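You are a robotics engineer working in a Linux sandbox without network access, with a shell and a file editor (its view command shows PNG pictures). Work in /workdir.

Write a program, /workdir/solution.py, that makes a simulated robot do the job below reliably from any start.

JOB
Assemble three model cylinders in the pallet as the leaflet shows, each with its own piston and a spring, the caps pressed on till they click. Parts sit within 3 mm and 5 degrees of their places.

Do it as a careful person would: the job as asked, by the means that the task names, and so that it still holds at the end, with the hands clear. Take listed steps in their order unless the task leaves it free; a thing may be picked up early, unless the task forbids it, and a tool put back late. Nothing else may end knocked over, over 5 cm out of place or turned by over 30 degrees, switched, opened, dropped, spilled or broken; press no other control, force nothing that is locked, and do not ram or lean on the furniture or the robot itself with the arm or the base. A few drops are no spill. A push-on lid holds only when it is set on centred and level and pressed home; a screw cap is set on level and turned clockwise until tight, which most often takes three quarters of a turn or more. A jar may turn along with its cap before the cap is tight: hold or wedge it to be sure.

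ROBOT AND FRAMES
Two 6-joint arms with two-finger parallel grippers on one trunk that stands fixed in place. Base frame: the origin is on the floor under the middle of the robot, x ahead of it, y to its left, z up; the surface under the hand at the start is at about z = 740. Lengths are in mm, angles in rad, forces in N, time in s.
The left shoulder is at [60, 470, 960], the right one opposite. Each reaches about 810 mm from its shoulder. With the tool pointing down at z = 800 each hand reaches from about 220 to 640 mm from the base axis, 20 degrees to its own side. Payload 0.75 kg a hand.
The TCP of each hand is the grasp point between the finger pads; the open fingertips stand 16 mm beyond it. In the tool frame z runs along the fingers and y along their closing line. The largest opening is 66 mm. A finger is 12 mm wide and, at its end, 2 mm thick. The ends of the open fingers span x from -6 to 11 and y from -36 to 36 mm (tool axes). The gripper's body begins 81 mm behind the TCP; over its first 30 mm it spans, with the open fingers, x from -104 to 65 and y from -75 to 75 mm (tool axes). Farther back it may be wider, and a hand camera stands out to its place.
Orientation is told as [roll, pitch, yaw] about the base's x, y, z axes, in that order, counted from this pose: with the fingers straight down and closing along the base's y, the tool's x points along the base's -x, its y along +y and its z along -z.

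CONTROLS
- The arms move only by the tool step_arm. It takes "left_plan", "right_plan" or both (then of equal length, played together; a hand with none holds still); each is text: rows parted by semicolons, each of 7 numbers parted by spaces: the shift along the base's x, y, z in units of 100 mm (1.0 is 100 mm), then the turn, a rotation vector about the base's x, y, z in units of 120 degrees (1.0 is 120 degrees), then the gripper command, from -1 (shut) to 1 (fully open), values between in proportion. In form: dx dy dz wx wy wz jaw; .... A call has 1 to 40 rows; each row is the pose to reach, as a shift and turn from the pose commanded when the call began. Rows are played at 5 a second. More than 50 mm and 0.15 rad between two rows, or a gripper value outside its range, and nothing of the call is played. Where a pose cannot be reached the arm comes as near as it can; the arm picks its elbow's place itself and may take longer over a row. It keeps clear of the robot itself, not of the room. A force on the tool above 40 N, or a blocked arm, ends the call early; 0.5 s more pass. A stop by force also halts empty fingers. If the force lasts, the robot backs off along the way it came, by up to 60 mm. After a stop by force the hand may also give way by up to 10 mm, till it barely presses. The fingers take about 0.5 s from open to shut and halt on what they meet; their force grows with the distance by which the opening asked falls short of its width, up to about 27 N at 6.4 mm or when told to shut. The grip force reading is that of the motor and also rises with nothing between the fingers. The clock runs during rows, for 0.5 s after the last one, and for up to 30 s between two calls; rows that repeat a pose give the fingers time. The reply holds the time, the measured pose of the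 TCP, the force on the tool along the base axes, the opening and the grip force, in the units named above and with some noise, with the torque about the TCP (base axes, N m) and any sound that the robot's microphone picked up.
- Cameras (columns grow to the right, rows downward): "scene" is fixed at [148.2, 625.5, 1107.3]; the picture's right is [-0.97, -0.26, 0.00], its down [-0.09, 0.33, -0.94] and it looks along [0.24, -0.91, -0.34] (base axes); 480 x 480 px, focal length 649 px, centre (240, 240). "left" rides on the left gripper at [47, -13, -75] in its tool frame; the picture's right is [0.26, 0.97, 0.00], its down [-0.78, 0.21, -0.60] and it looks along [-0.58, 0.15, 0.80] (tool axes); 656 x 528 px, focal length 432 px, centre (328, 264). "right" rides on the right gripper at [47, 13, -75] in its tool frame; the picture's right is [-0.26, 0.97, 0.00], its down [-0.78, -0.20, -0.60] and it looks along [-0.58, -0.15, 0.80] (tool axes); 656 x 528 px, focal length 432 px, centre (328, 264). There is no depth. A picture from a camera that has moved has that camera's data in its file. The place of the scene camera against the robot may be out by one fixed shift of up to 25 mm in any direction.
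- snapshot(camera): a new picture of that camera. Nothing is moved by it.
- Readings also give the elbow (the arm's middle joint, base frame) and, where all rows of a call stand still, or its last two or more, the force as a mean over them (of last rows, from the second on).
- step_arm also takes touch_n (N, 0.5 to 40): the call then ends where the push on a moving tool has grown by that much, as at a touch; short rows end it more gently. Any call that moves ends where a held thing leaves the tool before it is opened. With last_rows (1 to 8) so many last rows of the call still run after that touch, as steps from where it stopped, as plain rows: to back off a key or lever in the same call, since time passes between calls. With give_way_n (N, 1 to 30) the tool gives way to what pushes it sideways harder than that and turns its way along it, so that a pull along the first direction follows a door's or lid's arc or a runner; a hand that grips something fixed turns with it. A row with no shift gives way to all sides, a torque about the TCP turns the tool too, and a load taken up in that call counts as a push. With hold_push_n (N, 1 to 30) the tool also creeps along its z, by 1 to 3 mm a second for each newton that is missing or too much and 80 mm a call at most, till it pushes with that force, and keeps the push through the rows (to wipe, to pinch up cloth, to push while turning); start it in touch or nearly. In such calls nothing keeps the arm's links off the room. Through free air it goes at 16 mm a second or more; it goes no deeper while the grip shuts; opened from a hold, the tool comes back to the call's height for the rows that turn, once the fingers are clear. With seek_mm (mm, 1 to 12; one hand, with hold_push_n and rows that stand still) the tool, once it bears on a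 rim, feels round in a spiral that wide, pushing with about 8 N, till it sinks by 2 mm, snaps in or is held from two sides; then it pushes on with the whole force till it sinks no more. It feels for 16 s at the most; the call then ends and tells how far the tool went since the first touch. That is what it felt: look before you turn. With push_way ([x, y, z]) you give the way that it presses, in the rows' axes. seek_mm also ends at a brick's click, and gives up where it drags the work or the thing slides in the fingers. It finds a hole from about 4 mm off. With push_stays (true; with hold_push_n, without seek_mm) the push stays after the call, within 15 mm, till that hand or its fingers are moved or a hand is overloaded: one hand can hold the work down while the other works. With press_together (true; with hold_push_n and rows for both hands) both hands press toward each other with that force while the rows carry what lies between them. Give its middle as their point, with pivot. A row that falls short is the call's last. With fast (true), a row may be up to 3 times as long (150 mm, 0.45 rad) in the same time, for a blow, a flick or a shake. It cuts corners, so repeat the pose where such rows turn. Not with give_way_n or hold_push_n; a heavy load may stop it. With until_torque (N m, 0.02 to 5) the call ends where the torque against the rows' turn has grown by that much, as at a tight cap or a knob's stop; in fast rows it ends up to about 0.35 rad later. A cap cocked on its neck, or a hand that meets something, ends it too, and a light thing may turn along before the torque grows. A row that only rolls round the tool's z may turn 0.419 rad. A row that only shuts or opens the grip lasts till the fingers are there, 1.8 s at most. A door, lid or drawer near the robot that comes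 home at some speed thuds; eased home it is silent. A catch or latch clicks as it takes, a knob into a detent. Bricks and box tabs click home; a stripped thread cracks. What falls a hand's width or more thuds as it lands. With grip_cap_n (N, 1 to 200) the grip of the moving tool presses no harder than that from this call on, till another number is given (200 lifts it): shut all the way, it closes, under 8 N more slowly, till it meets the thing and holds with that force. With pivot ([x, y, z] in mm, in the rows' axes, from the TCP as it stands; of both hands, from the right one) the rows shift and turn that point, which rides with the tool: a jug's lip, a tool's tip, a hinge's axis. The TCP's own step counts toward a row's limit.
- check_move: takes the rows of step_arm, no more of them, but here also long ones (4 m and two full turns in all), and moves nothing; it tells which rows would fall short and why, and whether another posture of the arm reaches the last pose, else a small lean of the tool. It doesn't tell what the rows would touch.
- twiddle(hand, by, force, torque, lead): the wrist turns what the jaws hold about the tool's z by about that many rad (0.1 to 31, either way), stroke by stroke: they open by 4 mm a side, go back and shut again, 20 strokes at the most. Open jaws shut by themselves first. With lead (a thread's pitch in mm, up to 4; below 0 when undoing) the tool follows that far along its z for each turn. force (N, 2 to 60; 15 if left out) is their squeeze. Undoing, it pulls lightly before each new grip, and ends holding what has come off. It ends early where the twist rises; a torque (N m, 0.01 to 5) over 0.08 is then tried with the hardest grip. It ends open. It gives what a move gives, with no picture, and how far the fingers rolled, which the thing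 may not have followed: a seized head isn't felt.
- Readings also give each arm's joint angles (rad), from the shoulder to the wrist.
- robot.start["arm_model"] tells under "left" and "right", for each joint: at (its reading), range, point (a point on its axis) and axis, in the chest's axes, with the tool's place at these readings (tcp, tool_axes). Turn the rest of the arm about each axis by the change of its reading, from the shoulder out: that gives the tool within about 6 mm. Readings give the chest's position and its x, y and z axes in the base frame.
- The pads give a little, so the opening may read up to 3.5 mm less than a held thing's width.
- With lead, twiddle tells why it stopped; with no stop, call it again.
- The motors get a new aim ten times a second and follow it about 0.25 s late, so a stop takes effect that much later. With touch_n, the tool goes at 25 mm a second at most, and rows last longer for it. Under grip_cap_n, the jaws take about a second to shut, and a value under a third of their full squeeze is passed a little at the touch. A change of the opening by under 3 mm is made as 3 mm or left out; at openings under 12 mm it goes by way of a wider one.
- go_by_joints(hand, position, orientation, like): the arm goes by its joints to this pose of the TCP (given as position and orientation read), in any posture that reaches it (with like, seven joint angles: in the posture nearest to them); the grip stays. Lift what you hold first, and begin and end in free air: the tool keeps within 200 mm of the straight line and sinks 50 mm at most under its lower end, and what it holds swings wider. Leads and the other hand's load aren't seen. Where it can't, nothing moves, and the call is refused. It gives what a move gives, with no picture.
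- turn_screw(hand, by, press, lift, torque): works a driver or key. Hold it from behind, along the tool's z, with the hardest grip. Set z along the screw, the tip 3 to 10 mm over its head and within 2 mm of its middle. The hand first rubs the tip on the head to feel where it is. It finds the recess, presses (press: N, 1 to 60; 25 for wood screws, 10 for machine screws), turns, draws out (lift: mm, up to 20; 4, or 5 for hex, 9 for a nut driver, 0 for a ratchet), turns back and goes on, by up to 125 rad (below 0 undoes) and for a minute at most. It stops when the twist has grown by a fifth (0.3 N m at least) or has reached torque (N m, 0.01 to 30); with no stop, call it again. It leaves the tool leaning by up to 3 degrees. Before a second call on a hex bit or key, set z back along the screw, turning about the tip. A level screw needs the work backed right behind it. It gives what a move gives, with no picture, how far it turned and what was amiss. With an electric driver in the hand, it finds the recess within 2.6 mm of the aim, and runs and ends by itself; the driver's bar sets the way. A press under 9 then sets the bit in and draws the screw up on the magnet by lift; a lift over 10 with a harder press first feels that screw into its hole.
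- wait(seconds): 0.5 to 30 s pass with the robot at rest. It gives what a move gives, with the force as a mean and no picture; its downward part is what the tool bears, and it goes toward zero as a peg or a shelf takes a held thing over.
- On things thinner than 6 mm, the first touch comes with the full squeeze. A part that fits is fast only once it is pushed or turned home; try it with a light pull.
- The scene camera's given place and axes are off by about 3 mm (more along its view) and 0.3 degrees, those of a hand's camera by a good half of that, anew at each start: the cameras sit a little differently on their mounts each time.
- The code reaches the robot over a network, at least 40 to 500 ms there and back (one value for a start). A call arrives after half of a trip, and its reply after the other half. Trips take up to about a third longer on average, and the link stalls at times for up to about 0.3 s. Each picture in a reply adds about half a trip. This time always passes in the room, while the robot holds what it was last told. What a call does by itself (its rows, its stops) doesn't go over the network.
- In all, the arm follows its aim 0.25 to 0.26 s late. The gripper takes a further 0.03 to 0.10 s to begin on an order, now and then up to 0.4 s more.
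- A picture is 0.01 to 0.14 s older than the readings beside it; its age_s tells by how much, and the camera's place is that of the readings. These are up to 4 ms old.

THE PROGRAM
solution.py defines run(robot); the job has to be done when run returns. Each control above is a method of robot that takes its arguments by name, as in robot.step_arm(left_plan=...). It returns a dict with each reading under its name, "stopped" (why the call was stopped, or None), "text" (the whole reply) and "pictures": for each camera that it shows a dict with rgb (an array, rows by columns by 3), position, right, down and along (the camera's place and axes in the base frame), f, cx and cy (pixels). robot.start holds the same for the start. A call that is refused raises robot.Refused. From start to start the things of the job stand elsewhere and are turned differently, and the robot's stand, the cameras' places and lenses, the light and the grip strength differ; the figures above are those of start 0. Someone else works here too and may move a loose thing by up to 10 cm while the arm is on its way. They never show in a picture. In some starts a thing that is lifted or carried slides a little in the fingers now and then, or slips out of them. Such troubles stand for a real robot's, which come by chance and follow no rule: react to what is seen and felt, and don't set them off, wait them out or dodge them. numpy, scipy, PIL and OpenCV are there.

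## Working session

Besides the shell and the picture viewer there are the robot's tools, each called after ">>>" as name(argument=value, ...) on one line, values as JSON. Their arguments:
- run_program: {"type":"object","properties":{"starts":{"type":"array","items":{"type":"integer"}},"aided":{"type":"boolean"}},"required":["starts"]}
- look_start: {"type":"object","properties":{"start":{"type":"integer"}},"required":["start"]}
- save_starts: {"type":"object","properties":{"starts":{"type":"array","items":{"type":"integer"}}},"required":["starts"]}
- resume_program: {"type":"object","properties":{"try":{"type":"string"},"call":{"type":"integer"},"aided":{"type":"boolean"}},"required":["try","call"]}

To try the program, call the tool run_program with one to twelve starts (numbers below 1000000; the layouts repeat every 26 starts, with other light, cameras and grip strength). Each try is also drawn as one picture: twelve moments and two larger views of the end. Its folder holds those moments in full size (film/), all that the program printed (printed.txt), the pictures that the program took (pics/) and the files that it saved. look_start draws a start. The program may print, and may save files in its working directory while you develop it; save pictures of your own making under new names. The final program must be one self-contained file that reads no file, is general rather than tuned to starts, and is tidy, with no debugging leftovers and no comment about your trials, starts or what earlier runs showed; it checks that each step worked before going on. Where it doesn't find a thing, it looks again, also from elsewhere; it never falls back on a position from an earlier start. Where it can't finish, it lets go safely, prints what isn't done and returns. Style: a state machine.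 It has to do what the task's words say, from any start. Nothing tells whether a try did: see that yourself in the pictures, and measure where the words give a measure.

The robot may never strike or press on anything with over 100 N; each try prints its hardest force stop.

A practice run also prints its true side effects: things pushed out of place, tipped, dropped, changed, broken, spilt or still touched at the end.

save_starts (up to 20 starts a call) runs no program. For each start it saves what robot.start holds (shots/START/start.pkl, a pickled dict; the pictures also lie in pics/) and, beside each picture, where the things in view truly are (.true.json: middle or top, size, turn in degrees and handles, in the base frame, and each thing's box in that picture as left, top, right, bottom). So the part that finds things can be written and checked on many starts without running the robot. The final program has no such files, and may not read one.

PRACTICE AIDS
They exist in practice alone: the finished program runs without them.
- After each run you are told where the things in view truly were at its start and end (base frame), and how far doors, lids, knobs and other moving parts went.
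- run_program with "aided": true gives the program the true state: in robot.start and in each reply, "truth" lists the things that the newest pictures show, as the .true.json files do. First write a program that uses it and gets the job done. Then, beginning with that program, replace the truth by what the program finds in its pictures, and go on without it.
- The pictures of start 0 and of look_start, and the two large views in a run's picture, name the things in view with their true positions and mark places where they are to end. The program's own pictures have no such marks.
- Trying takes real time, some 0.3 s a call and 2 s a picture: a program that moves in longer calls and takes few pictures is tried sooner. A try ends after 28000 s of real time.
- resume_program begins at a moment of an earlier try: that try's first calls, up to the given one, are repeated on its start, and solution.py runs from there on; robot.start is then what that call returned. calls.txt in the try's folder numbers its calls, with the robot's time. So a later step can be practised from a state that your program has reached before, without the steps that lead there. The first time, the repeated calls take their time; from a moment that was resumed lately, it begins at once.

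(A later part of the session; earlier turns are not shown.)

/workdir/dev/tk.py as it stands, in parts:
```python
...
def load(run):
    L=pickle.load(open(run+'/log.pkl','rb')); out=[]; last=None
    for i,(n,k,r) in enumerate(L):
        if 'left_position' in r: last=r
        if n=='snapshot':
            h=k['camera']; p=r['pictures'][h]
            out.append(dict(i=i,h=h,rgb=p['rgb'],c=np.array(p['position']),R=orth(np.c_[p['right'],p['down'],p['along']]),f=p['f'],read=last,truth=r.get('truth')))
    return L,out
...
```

```bash
cd /workdir && cat src/e_job.py
```

```text
# ---------------------------------------------------------------- the job

CARRY = 803.0                           # whatever hangs lowest on a hand travels at this height
LEANS = np.radians([10, 5, 15, 20, 0, 24, 28])
SWINGS = np.radians([0, 15, -15, 30, -30, 45, -45, 60, -60, 75, -75, 90, -90])
HELD = np.array([0.8, 0.8, 0.4, 0.015, 0.015, 0.0])      # doubt about a part just gripped
SEATED = np.array([0.3, 0.3, 0.3, 0.005, 0.005, 0.0])    # about one in its pocket or bore
PERCHED = np.array([0.8, 0.8, 1.5, 0.03, 0.03, 0.0])     # about a cap
AIMS = np.array([[0, 0, 0], [0, 0, 0], [-1, 0, 0], [1, 0, 0], [0, 1, 0], [0, -1, 0]])
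MOST_SETBACKS = 14                      # for one part

# For each kind: how far below its top the fingertips grip, and the width there; then the height
# of its foot over its host's: at the mouth, when it has entered, when it is let go, and at home.
Handling = namedtuple("Handling", "bite width mouth entered release home")
HANDLING = {"body": Handling(12.0, 40.0, 24.0, 22.0, 13.5, 15.0),
            "piston": Handling(7.0, 8.0, 21.0, 18.8, 14.5, 2.0),
            "spring": Handling(6.0, 15.8, 21.0, 18.8, 13.5, 5.0),
            "cap": Handling(3.5, 40.0, 25.0, 24.8, 24.8, 21.0)}
CAP_ON_SPRING = 24.0


class Unfinished(Exception):
    """The present step cannot be done."""


def handling(part):
    return HANDLING[part.shape.kind]


def grip_point(part):
    return carry(part.pose(), [0, 0, part.shape.height - handling(part).bite])


def pointing(point, target, heading, lean):
    """The tool's pose that has a point of the tool at target."""
    axes = tool_axes(heading, lean)
    return frame(target - axes @ point, axes)


def placing(held, foot, heading):
    """The tool's pose that stands a part, held so in the tool frame, upright at foot."""
    axes = tool_axes(heading, 0)
    axis = axes @ held[:3, 2]
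    axes = turn(unit(np.cross(axis, UP)) * np.arccos(np.clip(axis[2], -1, 1))) @ axes
    return frame(foot - axes @ held[:3, 3], axes)


def raised(pose, height):
    return shifted(pose, UP * height)


def level_distance(first, second):
    return float(np.linalg.norm((first - second)[:2]))


class Job:
    """The state machine: each state is a method that returns the next one."""

    def __init__(self, robot):
        self.bench = bench = Bench()
        self.arms = {side: Arm(side, robot, bench) for side in SIDES}
        self.hosts = {part: bench.pallet for part in bench.bodies}
        for parts in (bench.pistons, bench.springs, bench.caps):
            self.hosts.update(zip(parts, bench.bodies))
        self.done, self.failed = [], {}
        self.part = self.spot = self.lean = self.heading = self.opening = None
        self.arm = self.arms["left"]
        self.setbacks = self.misses = self.presses = self.clicks = 0

    def run(self):
        state = self.survey
        while state is not None:
            try:
                state = state()
            except Interrupted:
                self.setbacks += 1
                state = self.recover if self.setbacks < 2 * MOST_SETBACKS else self.report
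            except Unfinished as reason:
                self.failed.setdefault(self.part, str(reason))
                state = self.give_up

    def setback(self, reason):
        self.setbacks += 1
        if self.setbacks > MOST_SETBACKS and self.part not in self.failed:
            raise Unfinished(reason)

    # ------------------------------------------------------------ moves

    def fly(self, arm, pose):
        """Takes the hand over everything on the table to a pose; the other hand makes way."""
        for other in self.arms.values():
            if other is not arm:
                self.park(other)
        self.go_over(arm, pose)

    def park(self, arm):
        pose = frame([350, 0.92 * arm.shoulder[1], 930], tool_axes(0, 0))
        if np.linalg.norm(arm.goal[:3, 3] - pose[:3, 3]) > 40:
            self.go_over(arm, pose)

    def go_over(self, arm, pose):
        hanging = [TIP] + [thing.local[:3, 3] for thing in self.bench.things if thing.holder is arm]
        stops = [pose]
        if np.linalg.norm((twist_between(arm.goal, pose) * METRIC)[[0, 1, 3, 4, 5]]) > 15:
            for end in (pose, arm.goal):
                short = CARRY - carry(end, hanging)[:, 2].min()
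                if short > 3:
                    stops.insert(0, raised(end, short))
        arm.travel(*stops)

    def inspect(self, arms, point, distance, swing=0.0):
        """Looks at a point from about this far, with the first of the arms that can."""
        spot = np.array([47, 0, -75]) + distance * unit(np.array([-0.42, 0, 0.9]))
        for lean in np.radians([0, 10, 20, 30]):
            for arm in arms:
                pose = pointing(spot, point, arm.bearing(point) + swing * np.sign(arm.shoulder[1]), lean)
                if pose[0, 3] > 265 and arm.reaches(pose, 0.35):
                    arm.opening = WIDE
                    self.fly(arm, pose)
                    return arm, *self.bench.look(arm)
        return None, None, set()

    def let_go(self):
        """Opens just enough to clear the part (higher up, if the fingers jam) and draws back."""
        arm, opening = self.arm, handling(self.part).width + 6
        for _ in range(3):
            arm.grip(opening)
            if arm.gap > opening - 1.5:
                break
            arm.grip(opening - 4)
            arm.ease(raised(arm.goal, 3))
        self.draw_back()

    def draw_back(self):
        arm = self.arm
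        arm.travel(raised(arm.goal, 22), stride=10)
        arm.opening = WIDE
        arm.travel(shifted(arm.goal, arm.goal[:3, :3] @ [5, 0, -20]))

    def holds(self):
        return abs(self.arm.gap + 1.3 - handling(self.part).width) < 3.0

    def sees_held(self, picture):
        """Measures anew how the part sits in the fingers, between which it can slide and pivot."""
        axes = self.arm.pose()[:3, :3]
        shifts = grid(10, 0.7)[:, [0, 2, 1]] @ axes.T
        turns = np.outer(np.radians(np.arange(-35, 36, 5)), axes[:, 1])
        return self.bench.reconsider(picture, self.arm, self.part, shifts, turns) > SEEN

    # ------------------------------------------------------------ plans

    def nearest(self, point):
        return sorted(self.arms.values(), key=lambda arm: np.linalg.norm(arm.shoulder - point))

    def loose_parts(self):
        return [part for part in self.hosts if part not in self.done and part.holder is None]

    def seat(self, height):
        """The point on the axis of the part's place, this high over its host's foot."""
        shape = self.part.shape
        y = self.bench.pockets[shape.colour] if shape.kind == "body" else 0
        return carry(self.hosts[self.part].pose(), [0, y, 0]) + UP * height

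    def height(self):
        return (self.part.place() - self.seat(0))[2]

    def best_heading(self, arm, place, pose_at, opening, skipped, bend):
        """The heading that is in reach and leaves the fingers most room, or None."""
        options = []
        for swing in SWINGS:
            heading = arm.bearing(place) + swing
            room = self.bench.room(pose_at(heading), opening, skipped)
            if room > 1.0:
                options.append((abs(swing) + 0.2 * abs(heading) + 0.06 * max(0, 6 - room) ** 2, heading))
        for _, heading in sorted(options):
            pose = pose_at(heading)
            if pose[0, 3] > 255 and arm.reaches(pose, bend) and arm.reaches(raised(pose, 50), bend):
                return heading
        return None

    def pick_heading(self, arm, lean, opening, bend):
        point = grip_point(self.part)
        return self.best_heading(arm, point, lambda heading: pointing(TIP, point, heading, lean),
                                 opening, [self.part], bend)

    def place_heading(self, arm, held, foot, bend):
        return self.best_heading(arm, foot, lambda heading: placing(held, foot, heading),
                                 handling(self.part).width + 6, [self.part, self.hosts[self.part]], bend)

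    def route(self, foot):
        """An arm, lean and opening with which the part can be picked and stood at foot."""
        part = self.part
        for opening in handling(part).width + np.array([12, 6]):
            for lean in LEANS:
                held = np.linalg.inv(pointing(TIP, grip_point(part), 0, lean)) @ frame(part.place())
                for arm in self.nearest(part.place()):
                    if (self.place_heading(arm, held, foot, 0.6) is not None
                            and self.pick_heading(arm, lean, opening, 0.5) is not None):
                        return arm, lean, opening
        return None

    def free_spot(self, arms):
        """The free place on the table that these arms reach most easily."""
        bench, radius = self.bench, self.part.shape.radius
        spots = np.array([bench.pallet.place()[0] - 70, 0, TABLE]) + grid(150, 10)
        spots = spots[(spots[:, 0] > 290) & (spots[:, 0] < bench.pallet.place()[0] + 40)]
        spots = spots[bench.vacant(spots, self.part, radius + 25) & (bench.ground(spots) == TABLE)]
        for fixture in bench.fixtures:
            spots = spots[fixture.shape.distance(carry_back(fixture.pose(), spots)) > radius + 12]
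        if not len(spots):
            raise Unfinished("there is no free place to put it down")
        stretch = np.max([np.linalg.norm(spots - arm.shoulder, axis=1) for arm in arms], axis=0)
        return spots[stretch.argmin()]

    # ------------------------------------------------------------ states: finding

    def survey(self):
        """Finds the trays and the parts in them."""
        bench = self.bench
        for colour, arm in zip(("blue", "green"), self.arms.values()):
            tray, side = bench.trays[colour], np.sign(arm.shoulder[1])
            for x, y in ((420, 230), (420, 380), (420, 90), (540, 200), (540, 380), (340, 230)):
                point = np.array([x, side * y, TABLE])
                picture = self.inspect([arm], point, 360)[1]
                if picture and bench.find_fixture(picture, arm, tray, point, 170):
                    break
            else:
                raise Unfinished("the %s is not to be seen" % tray.name)
            arm.settle(arm.goal)
            for distance, swing in ((280, 0), (240, 0.5), (240, -0.5), (300, 0.9), (300, -0.9)):
                if swing < 0 and all(part.local is not None for part in bench.stock[colour]):
                    break
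                _, picture, seen = self.inspect([arm], tray.place(), distance, swing)
                if picture:
                    bench.take_stock(picture, arm, seen, tray.place(), 100, bench.stock[colour])
        return self.find_pallet

    def find_pallet(self):
        """Finds the pallet, and from its marks which pocket takes which body."""
        bench = self.bench
        middle = np.mean([tray.place() for tray in bench.trays.values()], axis=0)
        for y, distance, swing in ((0, 300, 0.4), (0, 260, -0.2), (0, 340, 0.8), (0, 340, -0.6),
                                   (100, 340, 0), (-100, 340, 0)):
            point = middle + [0, y, 0]
            arm, picture, seen = self.inspect(self.nearest(point), point, distance, swing)
            if picture and (bench.pallet in seen or bench.find_fixture(picture, arm, bench.pallet, point, 110)):
                bench.read_marks(picture, arm)
                if bench.pockets:
                    return self.choose
        raise Unfinished("the pallet and its marks are not to be seen")

    def choose(self):
        """Takes up the leaflet's next step: the bodies, then pistons, springs and caps."""
        parts = list(self.hosts)
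        for index, part in enumerate(parts):
            if (part not in self.done and part not in self.failed
                    and all(earlier in self.done for earlier in parts[index % 3:index:3])):
                self.part, self.setbacks, self.misses, self.presses = part, 0, 0, 0
                return self.plan
        return self.finish

    def hunt(self):
        """Looks for the part round its last place, and then all over the table."""
        bench, part = self.bench, self.part
        self.setback("it is never where it seemed to be")
        part.forget()
        x = bench.pallet.place()[0]
        points = [fixture.place() for fixture in bench.fixtures]
        points += [np.array([x + dx, y, TABLE]) for dx in (-100, 30) for y in range(-480, 481, 160)]
        last = points[0] if part.last_place is None else np.r_[part.last_place[:2], TABLE]
        points.sort(key=lambda point: level_distance(point, last))
        views = [(last, 270, swing) for swing in (0, 0.8, -0.8)] + [(point, 270, 0) for point in points]
        for point, distance, swing in views:
            arm, picture, seen = self.inspect(self.nearest(point), point, distance, swing)
            if picture:
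                bench.take_stock(picture, arm, seen, point, 140, self.loose_parts())
                if part.local is not None:
                    return self.plan
        raise Unfinished("it is nowhere to be seen")

    # ------------------------------------------------------------ states: fetching

    def plan(self):
        """Chooses the hand. If neither reaches both ends, the part is passed over the table."""
        if self.part.local is None:
            return self.hunt
        self.spot, route = None, self.route(self.seat(handling(self.part).release))
        if route is None:
            self.setback("it is out of reach")
            self.spot = self.free_spot(self.arms.values())
            route = self.route(self.spot)
        if route is None:
            raise Unfinished("it is out of the fingers' reach")
        self.arm, self.lean, self.opening = route
        return self.approach

    def approach(self):
        """Looks at the part from close by."""
        part, arm = self.part, self.arm
        self.heading = self.pick_heading(arm, self.lean, self.opening, 0.5)
        arm.opening = WIDE
        self.fly(arm, pointing(TIP + [-10, 0, 60], grip_point(part), self.heading, self.lean))
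        if part not in self.bench.look(arm)[1]:
            part.refuted.append(part.place())
            return self.hunt
        self.heading = self.pick_heading(arm, self.lean, self.opening, 0.35)
        if self.heading is None:
            self.setback("it is out of the fingers' reach")
            return self.plan
        return self.pick

    def pick(self):
        """Grips the part on its middle."""
        part, arm, bench = self.part, self.arm, self.bench
        arm.opening = self.opening
        above = pointing(TIP, grip_point(part) + UP * (handling(part).bite + 9), self.heading, self.lean)
        self.go_over(arm, above)
        arm.settle(above)
        if part not in bench.look(arm)[1]:
            return self.hunt
        grip = pointing(TIP, grip_point(part), self.heading, self.lean)
        arm.ease(grip)
        for _ in range(2):
            if np.linalg.norm(arm.pose()[:3, 3] - grip[:3, 3]) > 1.0:
                arm.settle(grip, 1.4)
        arm.grip(0)
        if not self.holds():
            arm.grip(self.opening)
            self.draw_back()
            return self.hunt
        held = np.linalg.inv(arm.pose()) @ part.pose()
        held[1, 3] = 0
        bench.put(part, arm.pose() @ held, HELD, arm)
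        return self.lift

    def lift(self):
        arm = self.arm
        arm.travel(raised(arm.goal, 25), stride=10)
        if not self.holds():
            return self.recover
        self.sees_held(self.bench.look(arm)[0])
        return self.bring if self.spot is None else self.set_down

    def bring(self):
        """Carries the part to over its place, and looks at both."""
        part, arm, bench = self.part, self.arm, self.bench
        self.heading = self.place_heading(arm, part.local, self.seat(handling(part).release), 0.3)
        if self.heading is None or not self.sits_well():
            return self.put_aside
        self.fly(arm, placing(part.local, self.seat(handling(part).mouth + 27), self.heading))
        if not self.holds():
            return self.recover
        picture, seen = bench.look(arm)
        if not self.sees_held(picture):
            return self.put_aside
        if self.hosts[part] not in seen and bench.pallet not in seen:
            self.setback("the pallet is not to be seen")
            arm.travel(raised(arm.goal, 90))
            picture, seen = bench.look(arm)
            if bench.pallet not in seen:
                bench.find_fixture(picture, arm, bench.pallet, bench.pallet.place(), 110)
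            return self.bring
        return self.align

    def sits_well(self):
        """Whether the part is still held so that the hand leans outward, and not too far."""
        axis = self.part.local[:3, 2]
        return -5 < np.degrees(np.arctan2(-axis[0], -axis[2])) < 36

    def put_aside(self):
        """A part that sits badly in the fingers is put down, to be gripped anew."""
        self.setback("it would not stay straight in the fingers")
        self.spot = self.free_spot([self.arm])
        return self.set_down

    def set_down(self):
        """Stands the part on the table."""
        part, arm, bench = self.part, self.arm, self.bench

        def at(height):
            if heading is not None and self.sits_well():
                return placing(part.local, self.spot + UP * height, heading)
            foot = part.local[:3, 3]
            pose = pointing(foot, self.spot + UP * height, arm.bearing(self.spot), np.radians(12))
            return raised(pose, part.shape.radius * np.sin(np.radians(slant(pose @ part.local))))
        heading = self.place_heading(arm, part.local, self.spot, 0.3)
        self.fly(arm, at(25))
        self.sees_held(bench.look(arm)[0])
        arm.travel(at(8))
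        arm.settle(at(8))
        if not self.holds():
            return self.recover
        arm.ease(at(-1))
        bench.put(part, frame(np.r_[part.place()[:2], TABLE]), RESTING / [15, 15, 1, 1, 1, 1])
        self.let_go()
        bench.look(arm)
        return self.choose if part in self.failed else self.plan

    # ------------------------------------------------------------ states: fitting

    def aimed(self, height):
        """The tool's pose that has the part at this height on its axis; after misses, beside it."""
        return placing(self.part.local, self.seat(height) + 0.8 * AIMS[self.misses % len(AIMS)], self.heading)

    def align(self):
        """Brings the part to rest just over the mouth, by eye."""
        part, arm, bench = self.part, self.arm, self.bench
        self.heading = self.place_heading(arm, part.local, self.seat(handling(part).release), 0.3)
        if self.heading is None or not self.sits_well():
            return self.put_aside
        hover = handling(part).mouth + 5
        self.go_over(arm, self.aimed(hover + 3))
        for attempt in range(4):
            arm.settle(self.aimed(hover))
            if not self.holds():
                return self.recover
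            if not self.sees_held(bench.look(arm)[0]):
                break
            miss = twist_between(arm.pose(), self.aimed(hover))
            if np.linalg.norm(miss[:2]) < 1.1 + 0.3 * attempt and np.linalg.norm(miss[3:]) < 0.03:
                return self.insert
            if np.linalg.norm(miss * METRIC) > 12:
                break
        self.setback("it could not be lined up")
        return self.bring

    def insert(self):
        """Lowers the part lightly into the mouth and, if it enters, leads it down."""
        arm, how = self.arm, handling(self.part)
        arm.goal = self.aimed(how.mouth + 5)
        for depth in (2.0, 3.5):
            arm.ease(self.aimed(how.entered - depth))
            off = level_distance(self.part.place(), self.seat(0))
            if self.height() < how.entered or off > 1.8:
                break
        if self.height() > how.entered or off > 3.0:
            self.misses += 1
            self.setback("it would not go in")
            arm.ease(self.aimed(how.mouth + 7))
            return self.align
        if how.release < how.entered:
            arm.ease(placing(self.part.local, self.seat(how.release), self.heading))
        return self.release

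    def release(self):
        part = self.part
        if part.shape.kind == "cap":
            self.bench.put(part, frame(self.seat(CAP_ON_SPRING)), PERCHED, self.hosts[part])
        else:
            self.bench.put(part, frame(self.seat(handling(part).home)), SEATED, self.hosts[part])
        self.clicks = self.arm.clicks
        self.let_go()
        return self.verify

    def verify(self):
        """Looks whether the part sits in its place. One that hangs on the rim is picked again."""
        part, arm, bench = self.part, self.arm, self.bench
        how = handling(part)
        shifts = np.vstack([grid(5, 1.0) + UP * rise for rise in np.arange(-3, how.mouth - how.home + 5, 1.5)])
        turns = grid(0.2, 0.2)
        for swing in (None, 0.6, -0.6):
            if swing is None:
                picture = bench.look(arm)[0]
            else:
                picture = self.inspect([arm], self.seat(how.mouth), 130, swing)[1]
            if picture and bench.reconsider(picture, arm, part, shifts, turns) > FOUND:
                break
        else:
            return self.hunt
        off = level_distance(part.place(), self.seat(0))
        if part.shape.kind != "cap":
            if off < 3.5 and self.height() < max(how.home + 2.5, how.release + 3):
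                self.done.append(part)
                return self.choose
        elif self.height() < how.home + 1.6 and (arm.clicks > self.clicks or self.presses > 1):
            self.done.append(part)
            return self.choose
        elif off < 1.5 and slant(part.pose()) < 5:
            return self.press
        self.setback("it would not sit in its place")
        bench.put(part, part.pose(), HELD)
        return self.plan

    def press(self):
        """Presses the cap home with the fingertips, harder and harder till it clicks."""
        part, arm, bench = self.part, self.arm, self.bench
        self.presses += 1
        if self.presses > 4:
            raise Unfinished("it would not click")

        def top(height):
            return self.seat(height + part.shape.height)
        for lean in np.radians([8, 12, 16, 20, 24, 28]):
            pose = pointing(TOE, top(CAP_ON_SPRING), arm.bearing(top(0)), lean)
            if arm.reaches(pose, 0.45):
                break
        arm.opening = 16.0
        self.go_over(arm, raised(pose, 8))
        arm.settle(raised(pose, 6))
        bench.look(arm)
        arm.ease(frame(top(CAP_ON_SPRING - 1.5) - pose[:3, :3] @ TOE, pose[:3, :3]))
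        bench.put(part, frame(self.seat(handling(part).home + 1)), PERCHED, self.hosts[part])
        for force in range(8, 39, 4):
            arm.push(force)
            if arm.clicks > self.clicks or arm.force > 33:
                break
        for share in (0.4, -0.1):
            arm.push(share * force)
        self.draw_back()
        return self.verify

    # ------------------------------------------------------------ states: mishaps and the end

    def recover(self):
        """After a stopped move or a slip: rises, and goes on from how things now are."""
        part, arm = self.part, self.arm
        arm.grip(arm.opening)
        if part is not None and part.held() and not self.holds():
            part.forget()
        if arm.goal[2, 3] < CARRY + 40:
            arm.travel(raised(arm.goal, 25), stride=10)
        if part is None:
            return self.finish if self.failed else self.survey
        if part in self.failed:
            return self.give_up
        if part in self.done:
            return self.choose
        self.setback("the hand was stopped again and again")
        if part.held():
            return self.bring if self.spot is None else self.set_down
        return self.verify if part.holder is not None else self.plan

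    def give_up(self):
        """Leaves the part safely on the table, and goes on with the other cylinders."""
        if self.part is None:
            return self.finish
        if not self.part.held():
            return self.choose
        try:
            self.spot = self.free_spot([self.arm])
        except Unfinished:
            self.spot = np.r_[self.bench.pallet.place()[:2] - [100, 0], TABLE]
        return self.set_down

    def finish(self):
        for arm in self.arms.values():
            arm.opening = WIDE
            self.park(arm)
        return self.report

    def report(self):
        for part in self.hosts:
            if part not in self.done:
                reason = self.failed.get(part) or self.failed.get(None) or "an earlier step is not done"
                print("Not done: the %s is not fitted (%s)." % (part.name, reason))
        if len(self.done) == len(self.hosts):
            print("All three cylinders are assembled.")


def run(robot):
    Job(robot).run()
```

```bash
cd /workdir && cat dev/hook.py dev/x3.py dev/show.py dev/lib.py dev/ed.py
```

```text
# ================================================================ development hook
import pickle, time, traceback, os
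np.set_printoptions(suppress=True, precision=2, linewidth=220)
LOG, LOOKS, SAVES = [], [], {}
OUT = open('log.txt', 'w')
def say(*a): print(*a, file=OUT, flush=True)
def shout(*a): say(*a); print(*a)
class Spy:
    def __init__(s, robot):
        s.r = robot; s.start = robot.start; s.Refused = robot.Refused; LOG.append(('start', {}, dict(robot.start))); s.t = 0; s.truth = None
    def __getattr__(s, n):
        def f(**k):
            r = getattr(s.r, n)(**k); r = dict(r)
            if 'pictures' in r and r['pictures']:
                keep = dict(r, pictures={c: {a: b for a, b in p.items() if a != 'rgb'} for c, p in r['pictures'].items()})
            else: keep = r
            LOG.append((n, k, keep)); s.t = r.get('t', s.t)
            if r.get('stopped') or r.get('heard'): (say if r.get('heard') == 'snap' and not r.get('stopped') else shout)('   !! #%d' % (len(LOG) - 1), r.get('stopped'), r.get('heard'))
            return r
        return f
def hooked(robot, body):
    spy = Spy(robot); job = Job(spy); scores = {}
    refine, fit, look, play, ease, push, recon, setback = Bench.refine, World.fit, Bench.look, Arm.play, Arm.ease, Arm.push, Bench.reconsider, Job.setback
    rec = []
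    def refine2(s, picture, camera, thing, pose, reach):
        r = refine(s, picture, camera, thing, pose, reach); scores[thing.name] = r[1]; rec.append(r[1]); return r
    agreed = {}
    def record(s, arm):
        LOOKS.append(dict(i=max(i for i, c in enumerate(LOG) if c[0] == 'snapshot'), side=arm.side, cam=arm.camera(), mount=arm.mount, gap=arm.gap, tool=arm.pose(), error=arm.error.copy(), state=job.now, part=job.part and job.part.name,
                          poses={t.name: t.pose() for t in s.known()}, held=[t.name for t in s.known() if t.held()], scores=dict(scores), agreed=dict(agreed)))
    def fit2(s, picture, arm, guesses, span=4.0):
        r = fit(s, picture, arm, guesses, span); agreed.update({t.name: v for t, v in r.items()}); record(s, arm)
        return r
    def where():
        p = job.part
        return ' off' + str((p.place() - job.seat(0)).round(1)) + ' sl%.1f' % slant(p.pose()) if p.holder is not None and job.spot is None else ''
    def look2(s, arm):
        scores.clear(); agreed.clear(); before = job.part is not None and job.part.local is not None and job.part.local.copy()
        r = look(s, arm); p = job.part; txt = ''
        if p is not None and p.local is not None:
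            h = job.hosts[p]
            txt = 'part s%.2f a%.2f host s%.2f a%.2f' % (scores.get(p.name, -1), agreed.get(p.name, -1), scores.get(h.name, -1), agreed.get(h.name, -1))
            d = twist_between(before, p.local); txt += ' d' + str(np.r_[d[:3], np.degrees(d[3:5])].round(1)) + where()
        say('   look #%d %s n%d gap %.1f %s' % (len(LOG) - 1, arm.side[0], len(r[1]), arm.gap, txt))
        return r
    def recon2(s, picture, arm, part, shifts, turns):
        before = part.local.copy(); rec.clear(); r = recon(s, picture, arm, part, shifts, turns); d = twist_between(before, part.local); scores[part.name] = r; record(s, arm)
        if np.abs(d).max() > 1e-9: shout('   MOVED #%d %s %s %.2f->%.2f d%s%s' % (len(LOG) - 1, job.now, part.name, rec[0], rec[1], np.r_[d[:3], np.degrees(d[3:5])].round(1), where()))
        else: say('   same %.2f %.2f' % (rec[0], rec[1]))
        return r
    def play2(s, path, **k):
        q0 = s.q
        try: play(s, path, **k)
        finally: LOG[-1][2].update(q0=q0, q=s.q, cmd=s.command, side=s.side, last=path[-1], peak=path[-2] if len(path) > 1 else None, goal=s.goal, pose=s.pose(), kind=traceback.extract_stack()[-2].name)
    def ease2(s, *a):
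        ease(s, *a)
        say('   ease #%d err' % (len(LOG) - 1), (s.pose()[:3, 3] - s.goal[:3, 3]).round(1), 'F%.0f' % s.force, where() if job.part.held() else '')
    def push2(s, force):
        push(s, force); say('   push #%d %.0f F%.1f toe' % (len(LOG) - 1, force, s.force), (carry(s.pose(), TOE) - job.seat(0)).round(1))
    def setback2(s, reason):
        if reason != 'it is out of reach': shout('   SETBACK #%d %s %s: %s' % (len(LOG) - 1, job.now, job.part.name, reason))
        setback(s, reason)
    Bench.refine, World.fit, Bench.look, Arm.play, Arm.ease, Arm.push, Bench.reconsider, Job.setback = refine2, fit2, look2, play2, ease2, push2, recon2, setback2
    job.now = None
    for name in STATES:
        def wrap(name, f):
            def g(*a):
                job.now = name
                say('%s #%d t=%.0f %s' % (name, len(LOG) - 1, spy.t, (job.part.name if job.part else '') if name == 'plan' else
                      '%s lean %.0f spot %s' % (job.arm.side, np.degrees(job.lean), job.spot) if name == 'approach' else ''))
                if name in ('choose', 'plan', 'hunt', 'recover'): SAVES[len(LOG) - 1] = freeze(job)
                return f(*a)
            return g
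        if hasattr(job, name): setattr(job, name, wrap(name, getattr(job, name)))
    try: body(job, spy)
    except Exception: shout(traceback.format_exc())
    finally:
        say(';'.join('%s %s' % (t.name, t.place().round(1)) for t in job.bench.known())); print('calls %d t %.0f cpu %.0f' % (len(LOG), spy.t, time.process_time()))
        pickle.dump(LOG, open('log.pkl', 'wb')); pickle.dump(LOOKS, open('looks.pkl', 'wb')); pickle.dump(SAVES, open('saves.pkl', 'wb'))
def freeze(job):
    b = job.bench; import copy
    return copy.deepcopy(dict(cov=b.cov, pockets=b.pockets, done=[p.name for p in job.done], part=job.part and job.part.name, arm=job.arm.side, state=job.now,
                things={t.name: (t.local, t.holder and (t.holder.side if t.held() else t.holder.name), t.last_place) for t in b.things},
                arms={s: {k: vars(v) if k == 'droop' else v for k, v in vars(a).items() if k not in ('robot', 'world')} for s, a in job.arms.items()}))
def thaw(job, S):
    b = job.bench; b.cov = S['cov']; b.pockets = S['pockets']; N = {t.name: t for t in b.things}; N.update(job.arms)
    job.done = [N[n] for n in S['done']]; job.part = N.get(S['part']); job.arm = N[S['arm']]
    for n, (l, h, last) in S['things'].items(): N[n].local, N[n].holder, N[n].last_place = l, h and N[h], last
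    for s, v in S['arms'].items(): v = dict(v); vars(job.arms[s].droop).update(v.pop('droop')); vars(job.arms[s]).update(v)
STATES = 'survey find_pallet choose hunt plan approach pick lift bring put_aside set_down align insert release verify press recover give_up finish'.split()
def run(robot):
    hooked(robot, lambda job, spy: job.run())
insert0 = Job.insert
TRIED = set()
def insert(self):
    part, arm = self.part, self.arm; how = handling(part)
    if part.shape.kind == 'cap' or part in TRIED: return insert0(self)
    TRIED.add(part); OLD = np.array([6, 14, -7, 5, 5, 5]) / 1000
    sq = lambda a, b, n: np.outer(np.repeat(np.linspace(a, b, n) * (-1.0) ** np.arange(n), 2), OLD)
    for v in np.random.permutation(5):
        top, low = self.aimed(how.mouth + 5), self.aimed(how.entered - 2)
        way = np.sign(np.diff(arm.joints_along([top, low]), axis=0)) * [0, 1, 1, 0, 0, 0] * np.abs(PLAY)
        n, off = {0: (6, np.r_[sq(1.3, 1.1, 4), sq(1.1, .6, 5)]), 1: (12, np.r_[shake(1.15, 1.15, 2), shake(1.15, .4, 2)]), 2: (12, np.r_[shake(1.6, 1.6, 2), shake(1.6, .4, 2)]),
                  3: (12, np.r_[shake(1.15, 1.15, 2), shake(1.15, .4, 2)] * [0, 1, 1, 0, 1, 0]), 4: (10, np.repeat(way * 0.95, 14, 0))}[v]
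        off = np.r_[off, np.zeros((1, 6))]; before = part.place() - self.seat(0)
        path = arm.joints_along([between(top, low, p) for p in np.minimum(np.arange(1, len(off) + 1) / n, 1)]); arm.goal = low; arm.play(path + off)
        b = arm.bearing(part.place()); R = turn(-UP * b)
        say('PECK', v, part.shape.kind, part.shape.colour, arm.side, '%.2f %.2f %.2f' % tuple(R @ before - UP * how.mouth), '%.2f %.2f %.2f' % tuple(R @ (part.place() - self.seat(how.mouth))))
        arm.travel(self.aimed(how.mouth + 7), stride=6); arm.settle(self.aimed(how.mouth + 5))
    return self.align
Job.insert = insert
"""show.py run cols half px idx... : crops round the current part (or whole picture if half=0); idx may end in r for raw"""
import sys; sys.path.insert(0,'/workdir/dev')
from lib import *
class Run:
    def __init__(s,name):
        s.dir=glob.glob('/workdir/runs/%s*'%name)[0]; s.L=pickle.load(open(s.dir+'/log.pkl','rb')); s.looks={k['i']:k for k in pickle.load(open(s.dir+'/looks.pkl','rb'))}
        s.files=sorted(glob.glob(s.dir+'/pics/*.png')); s.files=[f for f in s.files if not f.split('/')[-1].startswith('000_')]
        s.files.sort(key=lambda f:int(f.split('/')[-1].split('_')[0]))
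        s.snaps=[i for i,c in enumerate(s.L) if c[0]=='snapshot']; s.files=s.files[-len(s.snaps):]
    def rgb(s,i): return cv2.imread(s.files[s.snaps.index(i)])[:,:,::-1].copy()
    def shot(s,i): return dict(list(s.L[i][2]['pictures'].values())[0],rgb=s.rgb(i))
    def setup(s,i):
        k=s.looks[i]; b=Bench(); pic=Picture(s.shot(i)); pic.hide_fingers(k['mount'],k['gap'])
        for t in b.things:
            if t.name in k['poses']: b.put(t,k['poses'][t.name],RESTING)
        return k,b,pic
    def crop(s,i,half,px,raw=False,name=None,gamma=1.0):
        k,b,pic=s.setup(i); cam=k['cam']; N={t.name:t for t in b.things}
        if half:
            t=N[name or k['part']]; c=t.place()+UP*t.shape.height/2; d=carry_back(cam,c)[2]; u=pic.project(cam,c)[0]; z=px/(2*half*pic.f/d); M=np.array([[z,0,px/2-z*u[0]],[0,z,px/2-z*u[1]]]); size=(px,px)
        else: z=px/656; M=np.array([[z,0,0],[0,z,0]]); size=(px,int(528*z))
        im=cv2.warpAffine(np.uint8(255*(s.rgb(i)/255)**gamma),M,size,flags=cv2.INTER_CUBIC)
        for t in [] if raw else b.known():
            cv=b.outline(pic,cam,t.shape,t.pose(),b.others(t),4.0); u,zz=pic.project(cam,carry(t.pose(),cv[:,:3])); u=u[(pic.pick(pic.free,u)>0)&(zz>20)]
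            for p in u@M[:,:2].T+M[:,2]: cv2.circle(im,(int(p[0]*16),int(p[1]*16)),12,(255,255,0) if t.name==k['part'] else (0,255,0),-1,cv2.LINE_AA,4)
        cv2.putText(im,'%d %s'%(i,k['state']),(3,14),0,.45,(255,0,255)); return im
if __name__=='__main__':
    r=Run(sys.argv[1]); sheet([r.crop(int(a.rstrip('r')),float(sys.argv[3]),int(sys.argv[4]),a.endswith('r'),gamma=.8) for a in sys.argv[5:]],int(sys.argv[2]))
"""offline: load src modules, fake robot"""
import pickle, glob, time, sys, json
import numpy as np, cv2
np.set_printoptions(suppress=True,precision=2,linewidth=220)
SRC=''.join(open(f).read() for f in sorted(glob.glob('/workdir/src/*.py')))
exec(compile(SRC,'SRC','exec'))
def overlay(picture,world,arm,sc=1,things=None,cam=None):
    im=cv2.resize(np.uint8(np.clip(picture.rgb,0,255)),None,fx=sc,fy=sc,interpolation=cv2.INTER_CUBIC); cam=arm.camera() if cam is None else cam
    for t in things or world.known():
        c=world.outline(picture,cam,t.shape,t.pose(),world.others(t),5.0)
        u,z=picture.project(cam,carry(t.pose(),c[:,:3])); ok=(picture.pick(picture.free,u)>0)&(z>30)
        for p in (u[ok]+.5)*sc-.5: cv2.circle(im,(int(p[0]*16),int(p[1]*16)),10,(255,255,0),-1,cv2.LINE_AA,4)
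    return im
def sheet(ims,cols,out='/tmp/v/m.png'):
    ims=list(ims)
    while len(ims)%cols: ims.append(ims[0]*0)
    cv2.imwrite(out,np.vstack([np.hstack(ims[i:i+cols]) for i in range(0,len(ims),cols)])[:,:,::-1])
def edit(f,pairs):
    f=f if '/' in f else '/workdir/src/'+f
    s=open(f).read()
    for a,b in pairs:
        assert s.count(a)==1,(f,a,s.count(a))
        s=s.replace(a,b)
    open(f,'w').write(s)
def swap(f,start,end,new):
    f=f if '/' in f else '/workdir/src/'+f
    s=open(f).read(); assert s.count(start)==1,(start,s.count(start)); i=s.index(start); j=len(s) if end is None else s.index(end,i+1)
    open(f,'w').write(s[:i]+new+s[j:])
```

```bash
cd /workdir && cat > dev/t21.py <<'E'
import glob,numpy as np,collections
np.set_printoptions(suppress=True,precision=2,linewidth=200)
rows=[]
for f in sorted(glob.glob('runs/012*/log.txt')):
    for l in open(f):
        if l.startswith('PECK'):
            w=l.split(); rows.append((f.split('/')[1][9:],int(w[1]),w[2],w[3],w[4],np.array(w[5:],float)))
for kind in ('body','piston','spring'):
    print(kind)
    for v in range(5):
        a=np.array([r[5] for r in rows if r[1]==v and r[2]==kind])
        ok=a[:,5]<-2.0
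        print(v,len(a),'in',ok.sum(),'end mean',a[:,3:].mean(0),'sd',a[:,3:].std(0),'in: ',a[ok,3:].mean(0) if ok.any() else '',a[ok,3:].std(0) if ok.any() else '')
g=collections.OrderedDict()
for r in rows: g.setdefault((r[0],r[2],r[3],r[4]),[]).append(r)
for k,v in g.items():
    print(k,' | '.join('v%d %4.1f %4.1f %4.1f'%(r[1],*r[5][3:]) for r in v))
E
python3 dev/t21.py
```

```text
body
0 12 in 7 end mean [ 0.16 -0.11 -2.48] sd [0.89 0.32 2.05] in:  [-0.19  0.   -4.  ] [0.23 0.17 0.89]
1 12 in 8 end mean [ 0.73  0.12 -2.2 ] sd [0.55 0.32 1.24] in:  [ 0.46  0.11 -2.87] [0.42 0.35 0.57]
2 12 in 11 end mean [-0.02  0.04 -4.1 ] sd [0.34 0.23 1.22] in:  [ 0.    0.04 -4.32] [0.34 0.24 1.01]
3 12 in 4 end mean [ 1.06  0.1  -1.3 ] sd [0.96 0.42 2.03] in:  [ 0.4   0.11 -3.59] [0.38 0.46 0.33]
4 12 in 8 end mean [-0.19 -0.05 -2.6 ] sd [0.5  0.31 1.28] in:  [-0.16 -0.09 -3.43] [0.49 0.28 0.56]
piston
0 12 in 6 end mean [ 0.65  0.01 -2.01] sd [1.52 0.54 1.81] in:  [-0.5   0.27 -3.63] [0.51 0.27 0.99]
1 12 in 2 end mean [ 2.16  0.03 -0.66] sd [0.65 0.7  1.11] in:  [ 1.08  0.6  -2.83] [0.35 0.26 0.44]
2 12 in 7 end mean [ 1.25 -0.2  -2.32] sd [1.11 0.7  1.99] in:  [ 0.45 -0.02 -3.82] [0.4  0.54 1.03]
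3 12 in 3 end mean [ 1.62 -0.07 -1.13] sd [1.12 0.45 1.59] in:  [ 0.65 -0.12 -3.73] [0.53 0.54 0.35]
4 12 in 7 end mean [-0.09  0.33 -2.52] sd [0.85 0.42 1.87] in:  [-0.49  0.33 -3.94] [0.72 0.39 1.  ]
spring
0 12 in 10 end mean [-0.65  0.26 -3.81] sd [0.84 0.97 0.99] in:  [-0.8   0.38 -4.23] [0.71 0.98 0.38]
1 12 in 10 end mean [ 1.08 -0.03 -2.74] sd [1.12 0.52 0.91] in:  [ 0.83 -0.03 -3.  ] [1.07 0.57 0.72]
2 12 in 11 end mean [ 0.21 -0.26 -4.08] sd [0.84 0.6  1.  ] in:  [ 0.07 -0.3  -4.32] [0.73 0.62 0.62]
3 12 in 6 end mean [ 1.01  0.21 -2.69] sd [1.12 0.91 1.21] in:  [ 0.59  0.44 -3.72] [1.31 0.93 0.86]
4 12 in 11 end mean [-0.25 -0.07 -3.48] sd [0.77 0.71 1.01] in:  [-0.39 -0.23 -3.67] [0.64 0.52 0.82]
('10', 'body', 'red', 'left') v0  1.8 -0.0  0.2 | v1 -0.5 -0.0 -2.5 | v3  0.1 -0.3 -1.6 | v4  0.2 -0.2 -2.8 | v2 -0.1 -0.1 -2.2
('10', 'body', 'black', 'left') v3  0.5 -0.7 -4.0 | v2 -0.1  0.2 -4.9 | v0  0.1  0.0 -5.3 | v4 -0.1  0.1 -1.2 | v1  0.5 -0.2 -2.4
('10', 'body', 'silver', 'right') v4 -0.8 -0.1 -3.6 | v0 -0.5 -0.0 -2.4 | v2  0.2 -0.0 -3.1 | v1  0.4  0.1 -2.9 | v3  1.6  0.1 -0.8
('10', 'piston', 'black', 'left') v4 -0.2 -0.1  0.2 | v2  1.2  1.0  0.7 | v0 -0.5  0.5 -2.3 | v1  0.7  0.9 -3.3 | v3  1.6 -0.1 -0.2
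('10', 'piston', 'silver', 'left') v1  2.1 -0.7  0.3 | v2  2.1 -0.1 -0.7 | v4 -0.2  0.8 -0.7 | v0 -1.0  0.3 -4.0 | v3  2.8 -0.4  0.7
('10', 'piston', 'black', 'right') v3  1.5  0.1 -0.6 | v1  1.9  0.1 -0.6 | v2  0.8 -0.7 -4.1 | v0 -0.1  0.0 -2.2 | v4 -0.7  0.2 -4.0
('10', 'spring', 'wire', 'right') v1  0.2  0.0 -3.9 | v3  1.0  0.3 -1.8 | v0 -1.0  0.3 -1.7 | v2  0.1 -1.1 -4.4 | v4 -0.2 -0.4 -3.5 | v1 -0.3 -0.1 -2.8 | v0 -1.2  0.8 -4.3 | v2 -0.6 -0.4 -4.8 | v4 -0.7  0.4 -2.7 | v3  1.1 -0.2 -1.4 | v3  0.8 -0.1 -1.4 | v1  1.8  0.3 -2.2 | v0 -0.8 -0.3 -3.8 | v2 -0.5  0.7 -4.6 | v4 -1.2 -0.2 -3.5
('14', 'body', 'red', 'left') v0  0.4 -0.2 -0.7 | v1  0.9  0.4 -1.4 | v3  1.6  0.5  0.7 | v4  0.9  0.1 -2.6 | v2  0.1  0.5 -4.7
('14', 'body', 'black', 'right') v1  1.8  0.2 -1.2 | v3  0.7  0.5 -3.1 | v4 -0.2  0.4 -3.7 | v2  0.8  0.3 -3.9 | v0 -0.0  0.3 -4.1
('14', 'body', 'silver', 'right') v1  0.9  0.3 -2.4 | v2 -0.4  0.1 -4.3 | v0 -0.5 -0.2 -4.8 | v4 -0.2 -0.5 -3.3 | v3  0.7  0.3 -3.7
('14', 'piston', 'black', 'left') v3  1.7  0.4  0.3 | v2  1.1  0.2 -2.3 | v0 -0.1 -1.0  0.2 | v4 -1.4  1.0 -2.1 | v1  3.2  0.7  0.4
('14', 'piston', 'silver', 'right') v1  2.9 -0.1  0.4 | v2  3.3 -1.3  0.5 | v3 -0.1 -0.8 -4.0 | v0  2.9 -0.6  0.4 | v4 -1.0  0.5 -4.6
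('14', 'piston', 'black', 'right') v3  1.5  0.1 -0.5 | v4  0.6  0.8 -0.9 | v2  0.1  0.3 -3.0 | v1  2.3  1.2 -0.5 | v0  3.2  0.6 -0.5
('14', 'spring', 'wire', 'right') v1 -0.6  0.1 -2.9 | v2 -0.7  0.3 -5.6 | v4 -0.5  0.7 -3.3 | v0 -0.7  2.0 -4.5 | v3 -1.4  1.2 -5.1 | v1  2.2  0.8 -2.4 | v0 -0.4  0.5 -3.5 | v4  0.3 -0.1 -2.0 | v3  2.3  1.4 -1.9 | v2  0.2  0.1 -4.0 | v2 -0.9 -0.2 -4.3 | v4 -1.2 -0.1 -4.2 | v0 -2.1  0.8 -4.5 | v3 -0.3  0.6 -4.3 | v1 -0.2  0.2 -4.4
('2', 'body', 'red', 'left') v1  0.8  0.5 -2.1 | v4 -0.8 -0.6 -1.2 | v3 -0.2  0.3 -3.6 | v2 -0.3 -0.3 -5.5 | v0 -0.5 -0.1 -1.9
('2', 'body', 'black', 'left') v3  2.0  0.3  3.0 | v1  1.0  0.2 -1.9 | v0  2.2 -1.1  1.4 | v2 -0.3 -0.2 -6.0 | v4  0.6  0.4 -0.8
('2', 'body', 'silver', 'right') v3  0.1  0.7 -1.7 | v2 -0.3 -0.2 -4.6 | v1  0.5 -0.2 -3.5 | v4 -0.6 -0.1 -4.4 | v0 -0.3 -0.1 -3.9
('2', 'piston', 'black', 'left') v4  0.4 -0.3 -1.1 | v2  0.6  0.6 -3.0 | v1  1.6 -1.1 -1.2 | v3 -0.2 -0.4 -1.1 | v0 -0.8  0.7 -4.3
('2', 'piston', 'silver', 'right') v1  2.8 -0.6 -0.2 | v3  0.9  0.5 -3.2 | v4 -0.2  0.2 -5.2 | v0  2.9  0.1 -0.3 | v2  3.1 -0.8 -0.6
('2', 'piston', 'black', 'right') v3  3.6  0.2  0.1 | v0  0.2  0.4 -1.2 | v2  0.1 -0.6 -4.7 | v4  1.7  0.5 -0.1 | v1  2.2  0.2 -0.1
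('2', 'spring', 'wire', 'right') v4 -0.9 -1.1 -4.5 | v0 -1.0  1.1 -4.2 | v2  1.1 -0.4 -3.0 | v1 -0.0  0.1 -2.8 | v3  1.1 -0.2 -1.9 | v4  1.3  1.6 -1.4 | v0 -0.4  0.2 -3.9 | v1  2.4  0.1 -0.8 | v2  1.8  0.1 -1.4 | v3  0.9  0.7 -4.1 | v1  1.7  0.3 -2.5 | v2  1.5  0.5 -4.0 | v0 -1.6  0.8 -4.8 | v4 -1.1  0.1 -5.0 | v3  2.1  1.7 -2.6
('21', 'body', 'red', 'left') v0 -0.7  0.0 -0.9 | v4 -0.7  0.2 -0.5 | v1  1.3 -0.3  1.0 | v3  0.4 -0.2  0.6 | v2 -0.3  0.0 -1.7
('21', 'body', 'black', 'right') v1  0.9  0.7 -3.4 | v0 -0.1  0.1 -4.4 | v4 -0.1 -0.4 -4.0 | v3  2.8  0.2 -0.9 | v2  0.1  0.3 -4.3
('21', 'body', 'silver', 'right') v4 -0.4  0.1 -3.2 | v0  0.0 -0.1 -3.2 | v3  2.6 -0.5 -0.6 | v1  0.2 -0.4 -3.8 | v2  0.4 -0.1 -3.9
('21', 'piston', 'black', 'left') v0  0.4  0.2 -4.6 | v1  2.4  0.3  0.2 | v2 -0.1  0.7 -5.5 | v3  1.7  0.6 -0.0 | v4 -0.2  0.3 -2.9
('21', 'piston', 'silver', 'right') v0 -1.0 -0.1 -4.3 | v3  1.1 -0.0 -4.0 | v4 -0.9 -0.4 -4.3 | v2  0.5 -0.6 -4.2 | v1  1.4  0.3 -2.4
('21', 'piston', 'black', 'right') v4  1.0  0.5 -4.6 | v3  3.2 -0.8 -1.1 | v0  1.5 -0.9 -0.9 | v1  2.4 -0.9 -1.0 | v2  2.2 -0.9 -0.9
('21', 'spring', 'wire', 'right') v0 -0.6 -0.4 -4.5 | v4  0.3 -1.1 -3.3 | v3 -0.1 -0.9 -3.2 | v2  0.0 -0.3 -4.5 | v1  1.2 -1.3 -2.3 | v4  0.4 -0.2 -4.3 | v0  1.1 -0.9 -1.8 | v3  2.4 -1.4 -1.5 | v1  2.3 -0.1 -2.0 | v2 -0.1 -0.9 -4.5 | v0  0.7 -1.9 -4.2 | v3  2.3 -0.6 -3.0 | v4  0.5 -0.6 -4.0 | v2  0.7 -1.4 -3.8 | v1  2.2 -0.9 -3.8
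```

```bash
cd /workdir && grep -n "" runs/012_start10/log.txt | sed -n '/!! #558/,+32p' | cut -c1-170; grep -B14 '!! #558' runs/012_start10/log.txt | cut -c1-170; ls runs/012_start10; python3 - <<'E'
import pickle
L=pickle.load(open('/workdir/runs/012_start10/log.pkl','rb'))
print(L[558][2]['text'][:1500])
print(len(L[558][1]['right_plan'].split(';')), L[558][1]['right_plan'][:900])
for i in (555,556,557,558,559): print(i,L[i][0],L[i][2].get('t'),L[i][2].get('right_position'),L[i][2].get('right_finger_gap'))
E
```

```text
492:   !! #558 stopped in row 4 (right hand): the held thing left the tool; the commanded pose is now the measured one None
493:recover #558 t=2059 
494:   SETBACK #560 recover cap of the black cylinder: the hand was stopped again and again
495:plan #560 t=2063 cap of the black cylinder
496:hunt #560 t=2063 
497:   SETBACK #560 hunt cap of the black cylinder: it is never where it seemed to be
498:   look #562 r n2 gap 65.9 
499:plan #562 t=2065 cap of the black cylinder
500:approach #562 t=2065 right lean 10 spot None
501:   look #564 r n2 gap 65.9 part s0.68 a0.32 host s-1.00 a-1.00 d[-0.5  0.2  0.   0.  -0. ]
502:hunt #564 t=2069 
503:   SETBACK #564 hunt cap of the black cylinder: it is never where it seemed to be
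504:   look #566 r n2 gap 65.9 
505:plan #566 t=2072 cap of the black cylinder
506:approach #566 t=2072 right lean 10 spot None
507:   look #568 r n2 gap 65.9 part s0.69 a0.25 host s-1.00 a-1.00 d[-0.3 -0.1  0.  -0.  -0. ]
508:hunt #568 t=2075 
509:   SETBACK #568 hunt cap of the black cylinder: it is never where it seemed to be
510:   look #570 r n2 gap 65.9 
511:plan #570 t=2078 cap of the black cylinder
512:approach #570 t=2078 right lean 10 spot None
513:   look #572 r n2 gap 65.9 part s0.68 a0.25 host s-1.00 a-1.00 d[-0.2  0.   0.  -0.  -0. ]
514:hunt #572 t=2082 
515:   SETBACK #572 hunt cap of the black cylinder: it is never where it seemed to be
516:   look #574 r n2 gap 65.9 
517:plan #574 t=2085 cap of the black cylinder
518:approach #574 t=2085 right lean 10 spot None
519:   look #576 r n2 gap 65.9 part s0.68 a0.25 host s-1.00 a-1.00 d[-0.2 -0.   0.  -0.  -0. ]
520:hunt #576 t=2088 
521:   SETBACK #576 hunt cap of the black cylinder: it is never where it seemed to be
522:   look #578 r n2 gap 65.9 
523:plan #578 t=2091 cap of the black cylinder
524:approach #578 t=2091 right lean 10 spot None
verify #546 t=2025 
   look #547 r n4 gap 65.9 part s0.90 a0.79 host s0.45 a0.53 d[0.3 0.5 0.2 0.1 0.3] off[ 0.3  0.5 22.2] sl0.3
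   same 0.91 0.91
choose #547 t=2025 
plan #547 t=2025 cap of the black cylinder
approach #547 t=2025 right lean 10 spot None
   look #549 r n3 gap 65.9 part s0.96 a0.96 host s-1.00 a-1.00 d[-0.3 -0.1  0.   0.  -0. ]
pick #549 t=2030 
   look #552 r n1 gap 52.1 part s0.93 a0.89 host s-1.00 a-1.00 d[-0.1 -0.   0.   0.  -0. ]
   ease #553 err [0.6 1.1 2.7] F1 
lift #555 t=2055 
   look #557 r n1 gap 38.4 part s0.81 a0.87 host s-1.00 a-1.00 d[-1.4 -0.2 -0.2  1.  -0.1] off[  27.4 -191.1   23.6] sl0.9
   same 0.82 0.82
bring #557 t=2057 
   !! #558 stopped in row 4 (right hand): the held thing left the tool; the commanded pose is now the measured one None
calls.txt
film
film.png
log.pkl
log.txt
looks.pkl
pics
printed.txt
saves.pkl
solution.py
t: 2059.2
left_position: [354.0, 431.4, 930.4]
left_orientation: [-0.019, -0.03, -0.018]
left_force: [0.0, -0.3, 0.3]
left_moment: [0.01, -0.04, -0.05]
left_finger_gap: 65.9
left_finger_force: 0.0
left_joint angles: [0.12, -0.122, 0.0, 2.161, 0.019, 1.073, 0.093]
left_elbow: [81.9, 467.1, 1264.9]
right_position: [501.3, -232.1, 821.7]
right_orientation: [0.005, -0.181, 0.513]
right_force: [0.2, -0.6, -1.2]
right_moment: [0.06, -0.01, 0.02]
right_finger_gap: 0.0
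right_finger_force: 25.3
right_joint angles: [0.49, 0.574, 0.0, 1.566, 0.014, 0.822, -0.031]
right_elbow: [248.1, -369.9, 1180.0]
right joints allow a turn about the tool's z of: [2.967, -2.967]
chest position: [-0.0, 0.1, 959.8]
chest axes: [[1.0, 0.0, 0.0], [0.0, 1.0, 0.0], [0.0, 0.0, 1.0]]
stopped in row 4 (right hand): the held thing left the tool; the commanded pose is now the measured one
17 0.021542 0.012915 0.130220 0.002864 -0.005154 0.000185 -1.000000; 0.016982 0.012139 0.244050 0.002975 -0.005086 0.000404 -1.000000; 0.015064 0.010703 0.305337 0.002984 -0.005077 0.000424 -1.000000; -0.023355 0.051894 0.194166 -0.001016 0.004773 0.002559 -1.000000; -0.040525 0.158765 0.197658 0.000147 0.005362 0.010159 -1.000000; -0.064373 0.316252 0.203045 0.000820 0.005649 0.022370 -1.000000; -0.094304 0.513584 0.210084 0.001673 0.005994 0.037691 -1.000000; -0.128321 0.737407 0.218463 0.002600 0.006326 0.055401 -1.000000; -0.164424 0.974387 0.227798 0.003027 0.006224 0.077545 -1.000000; -0.200594 1.211197 0.237611 0.004098 0.006545 0.096054 -1.000000; -0.234815 1.434560 0.247316 0.005120 0.006823 0.113566 -1.000000; -0.265051 1.631228 0.256226 0.006027 0.007048 0.129038 -1.000000; -0.289243 1.787996 0.263575 0.006756 0.007213 0.141416 -1.000000; -0.305304 1.891698 0.268556 0.007239 0.00
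555 step_arm 2055.2 [504.7, -230.8, 777.9] 38.4
556 step_arm 2057.3 [503.3, -231.0, 800.9] 38.4
557 snapshot None None None
558 step_arm 2059.2 [501.3, -232.1, 821.7] 0.0
559 step_arm 2060.8 [501.5, -231.3, 821.5] 0.0
```

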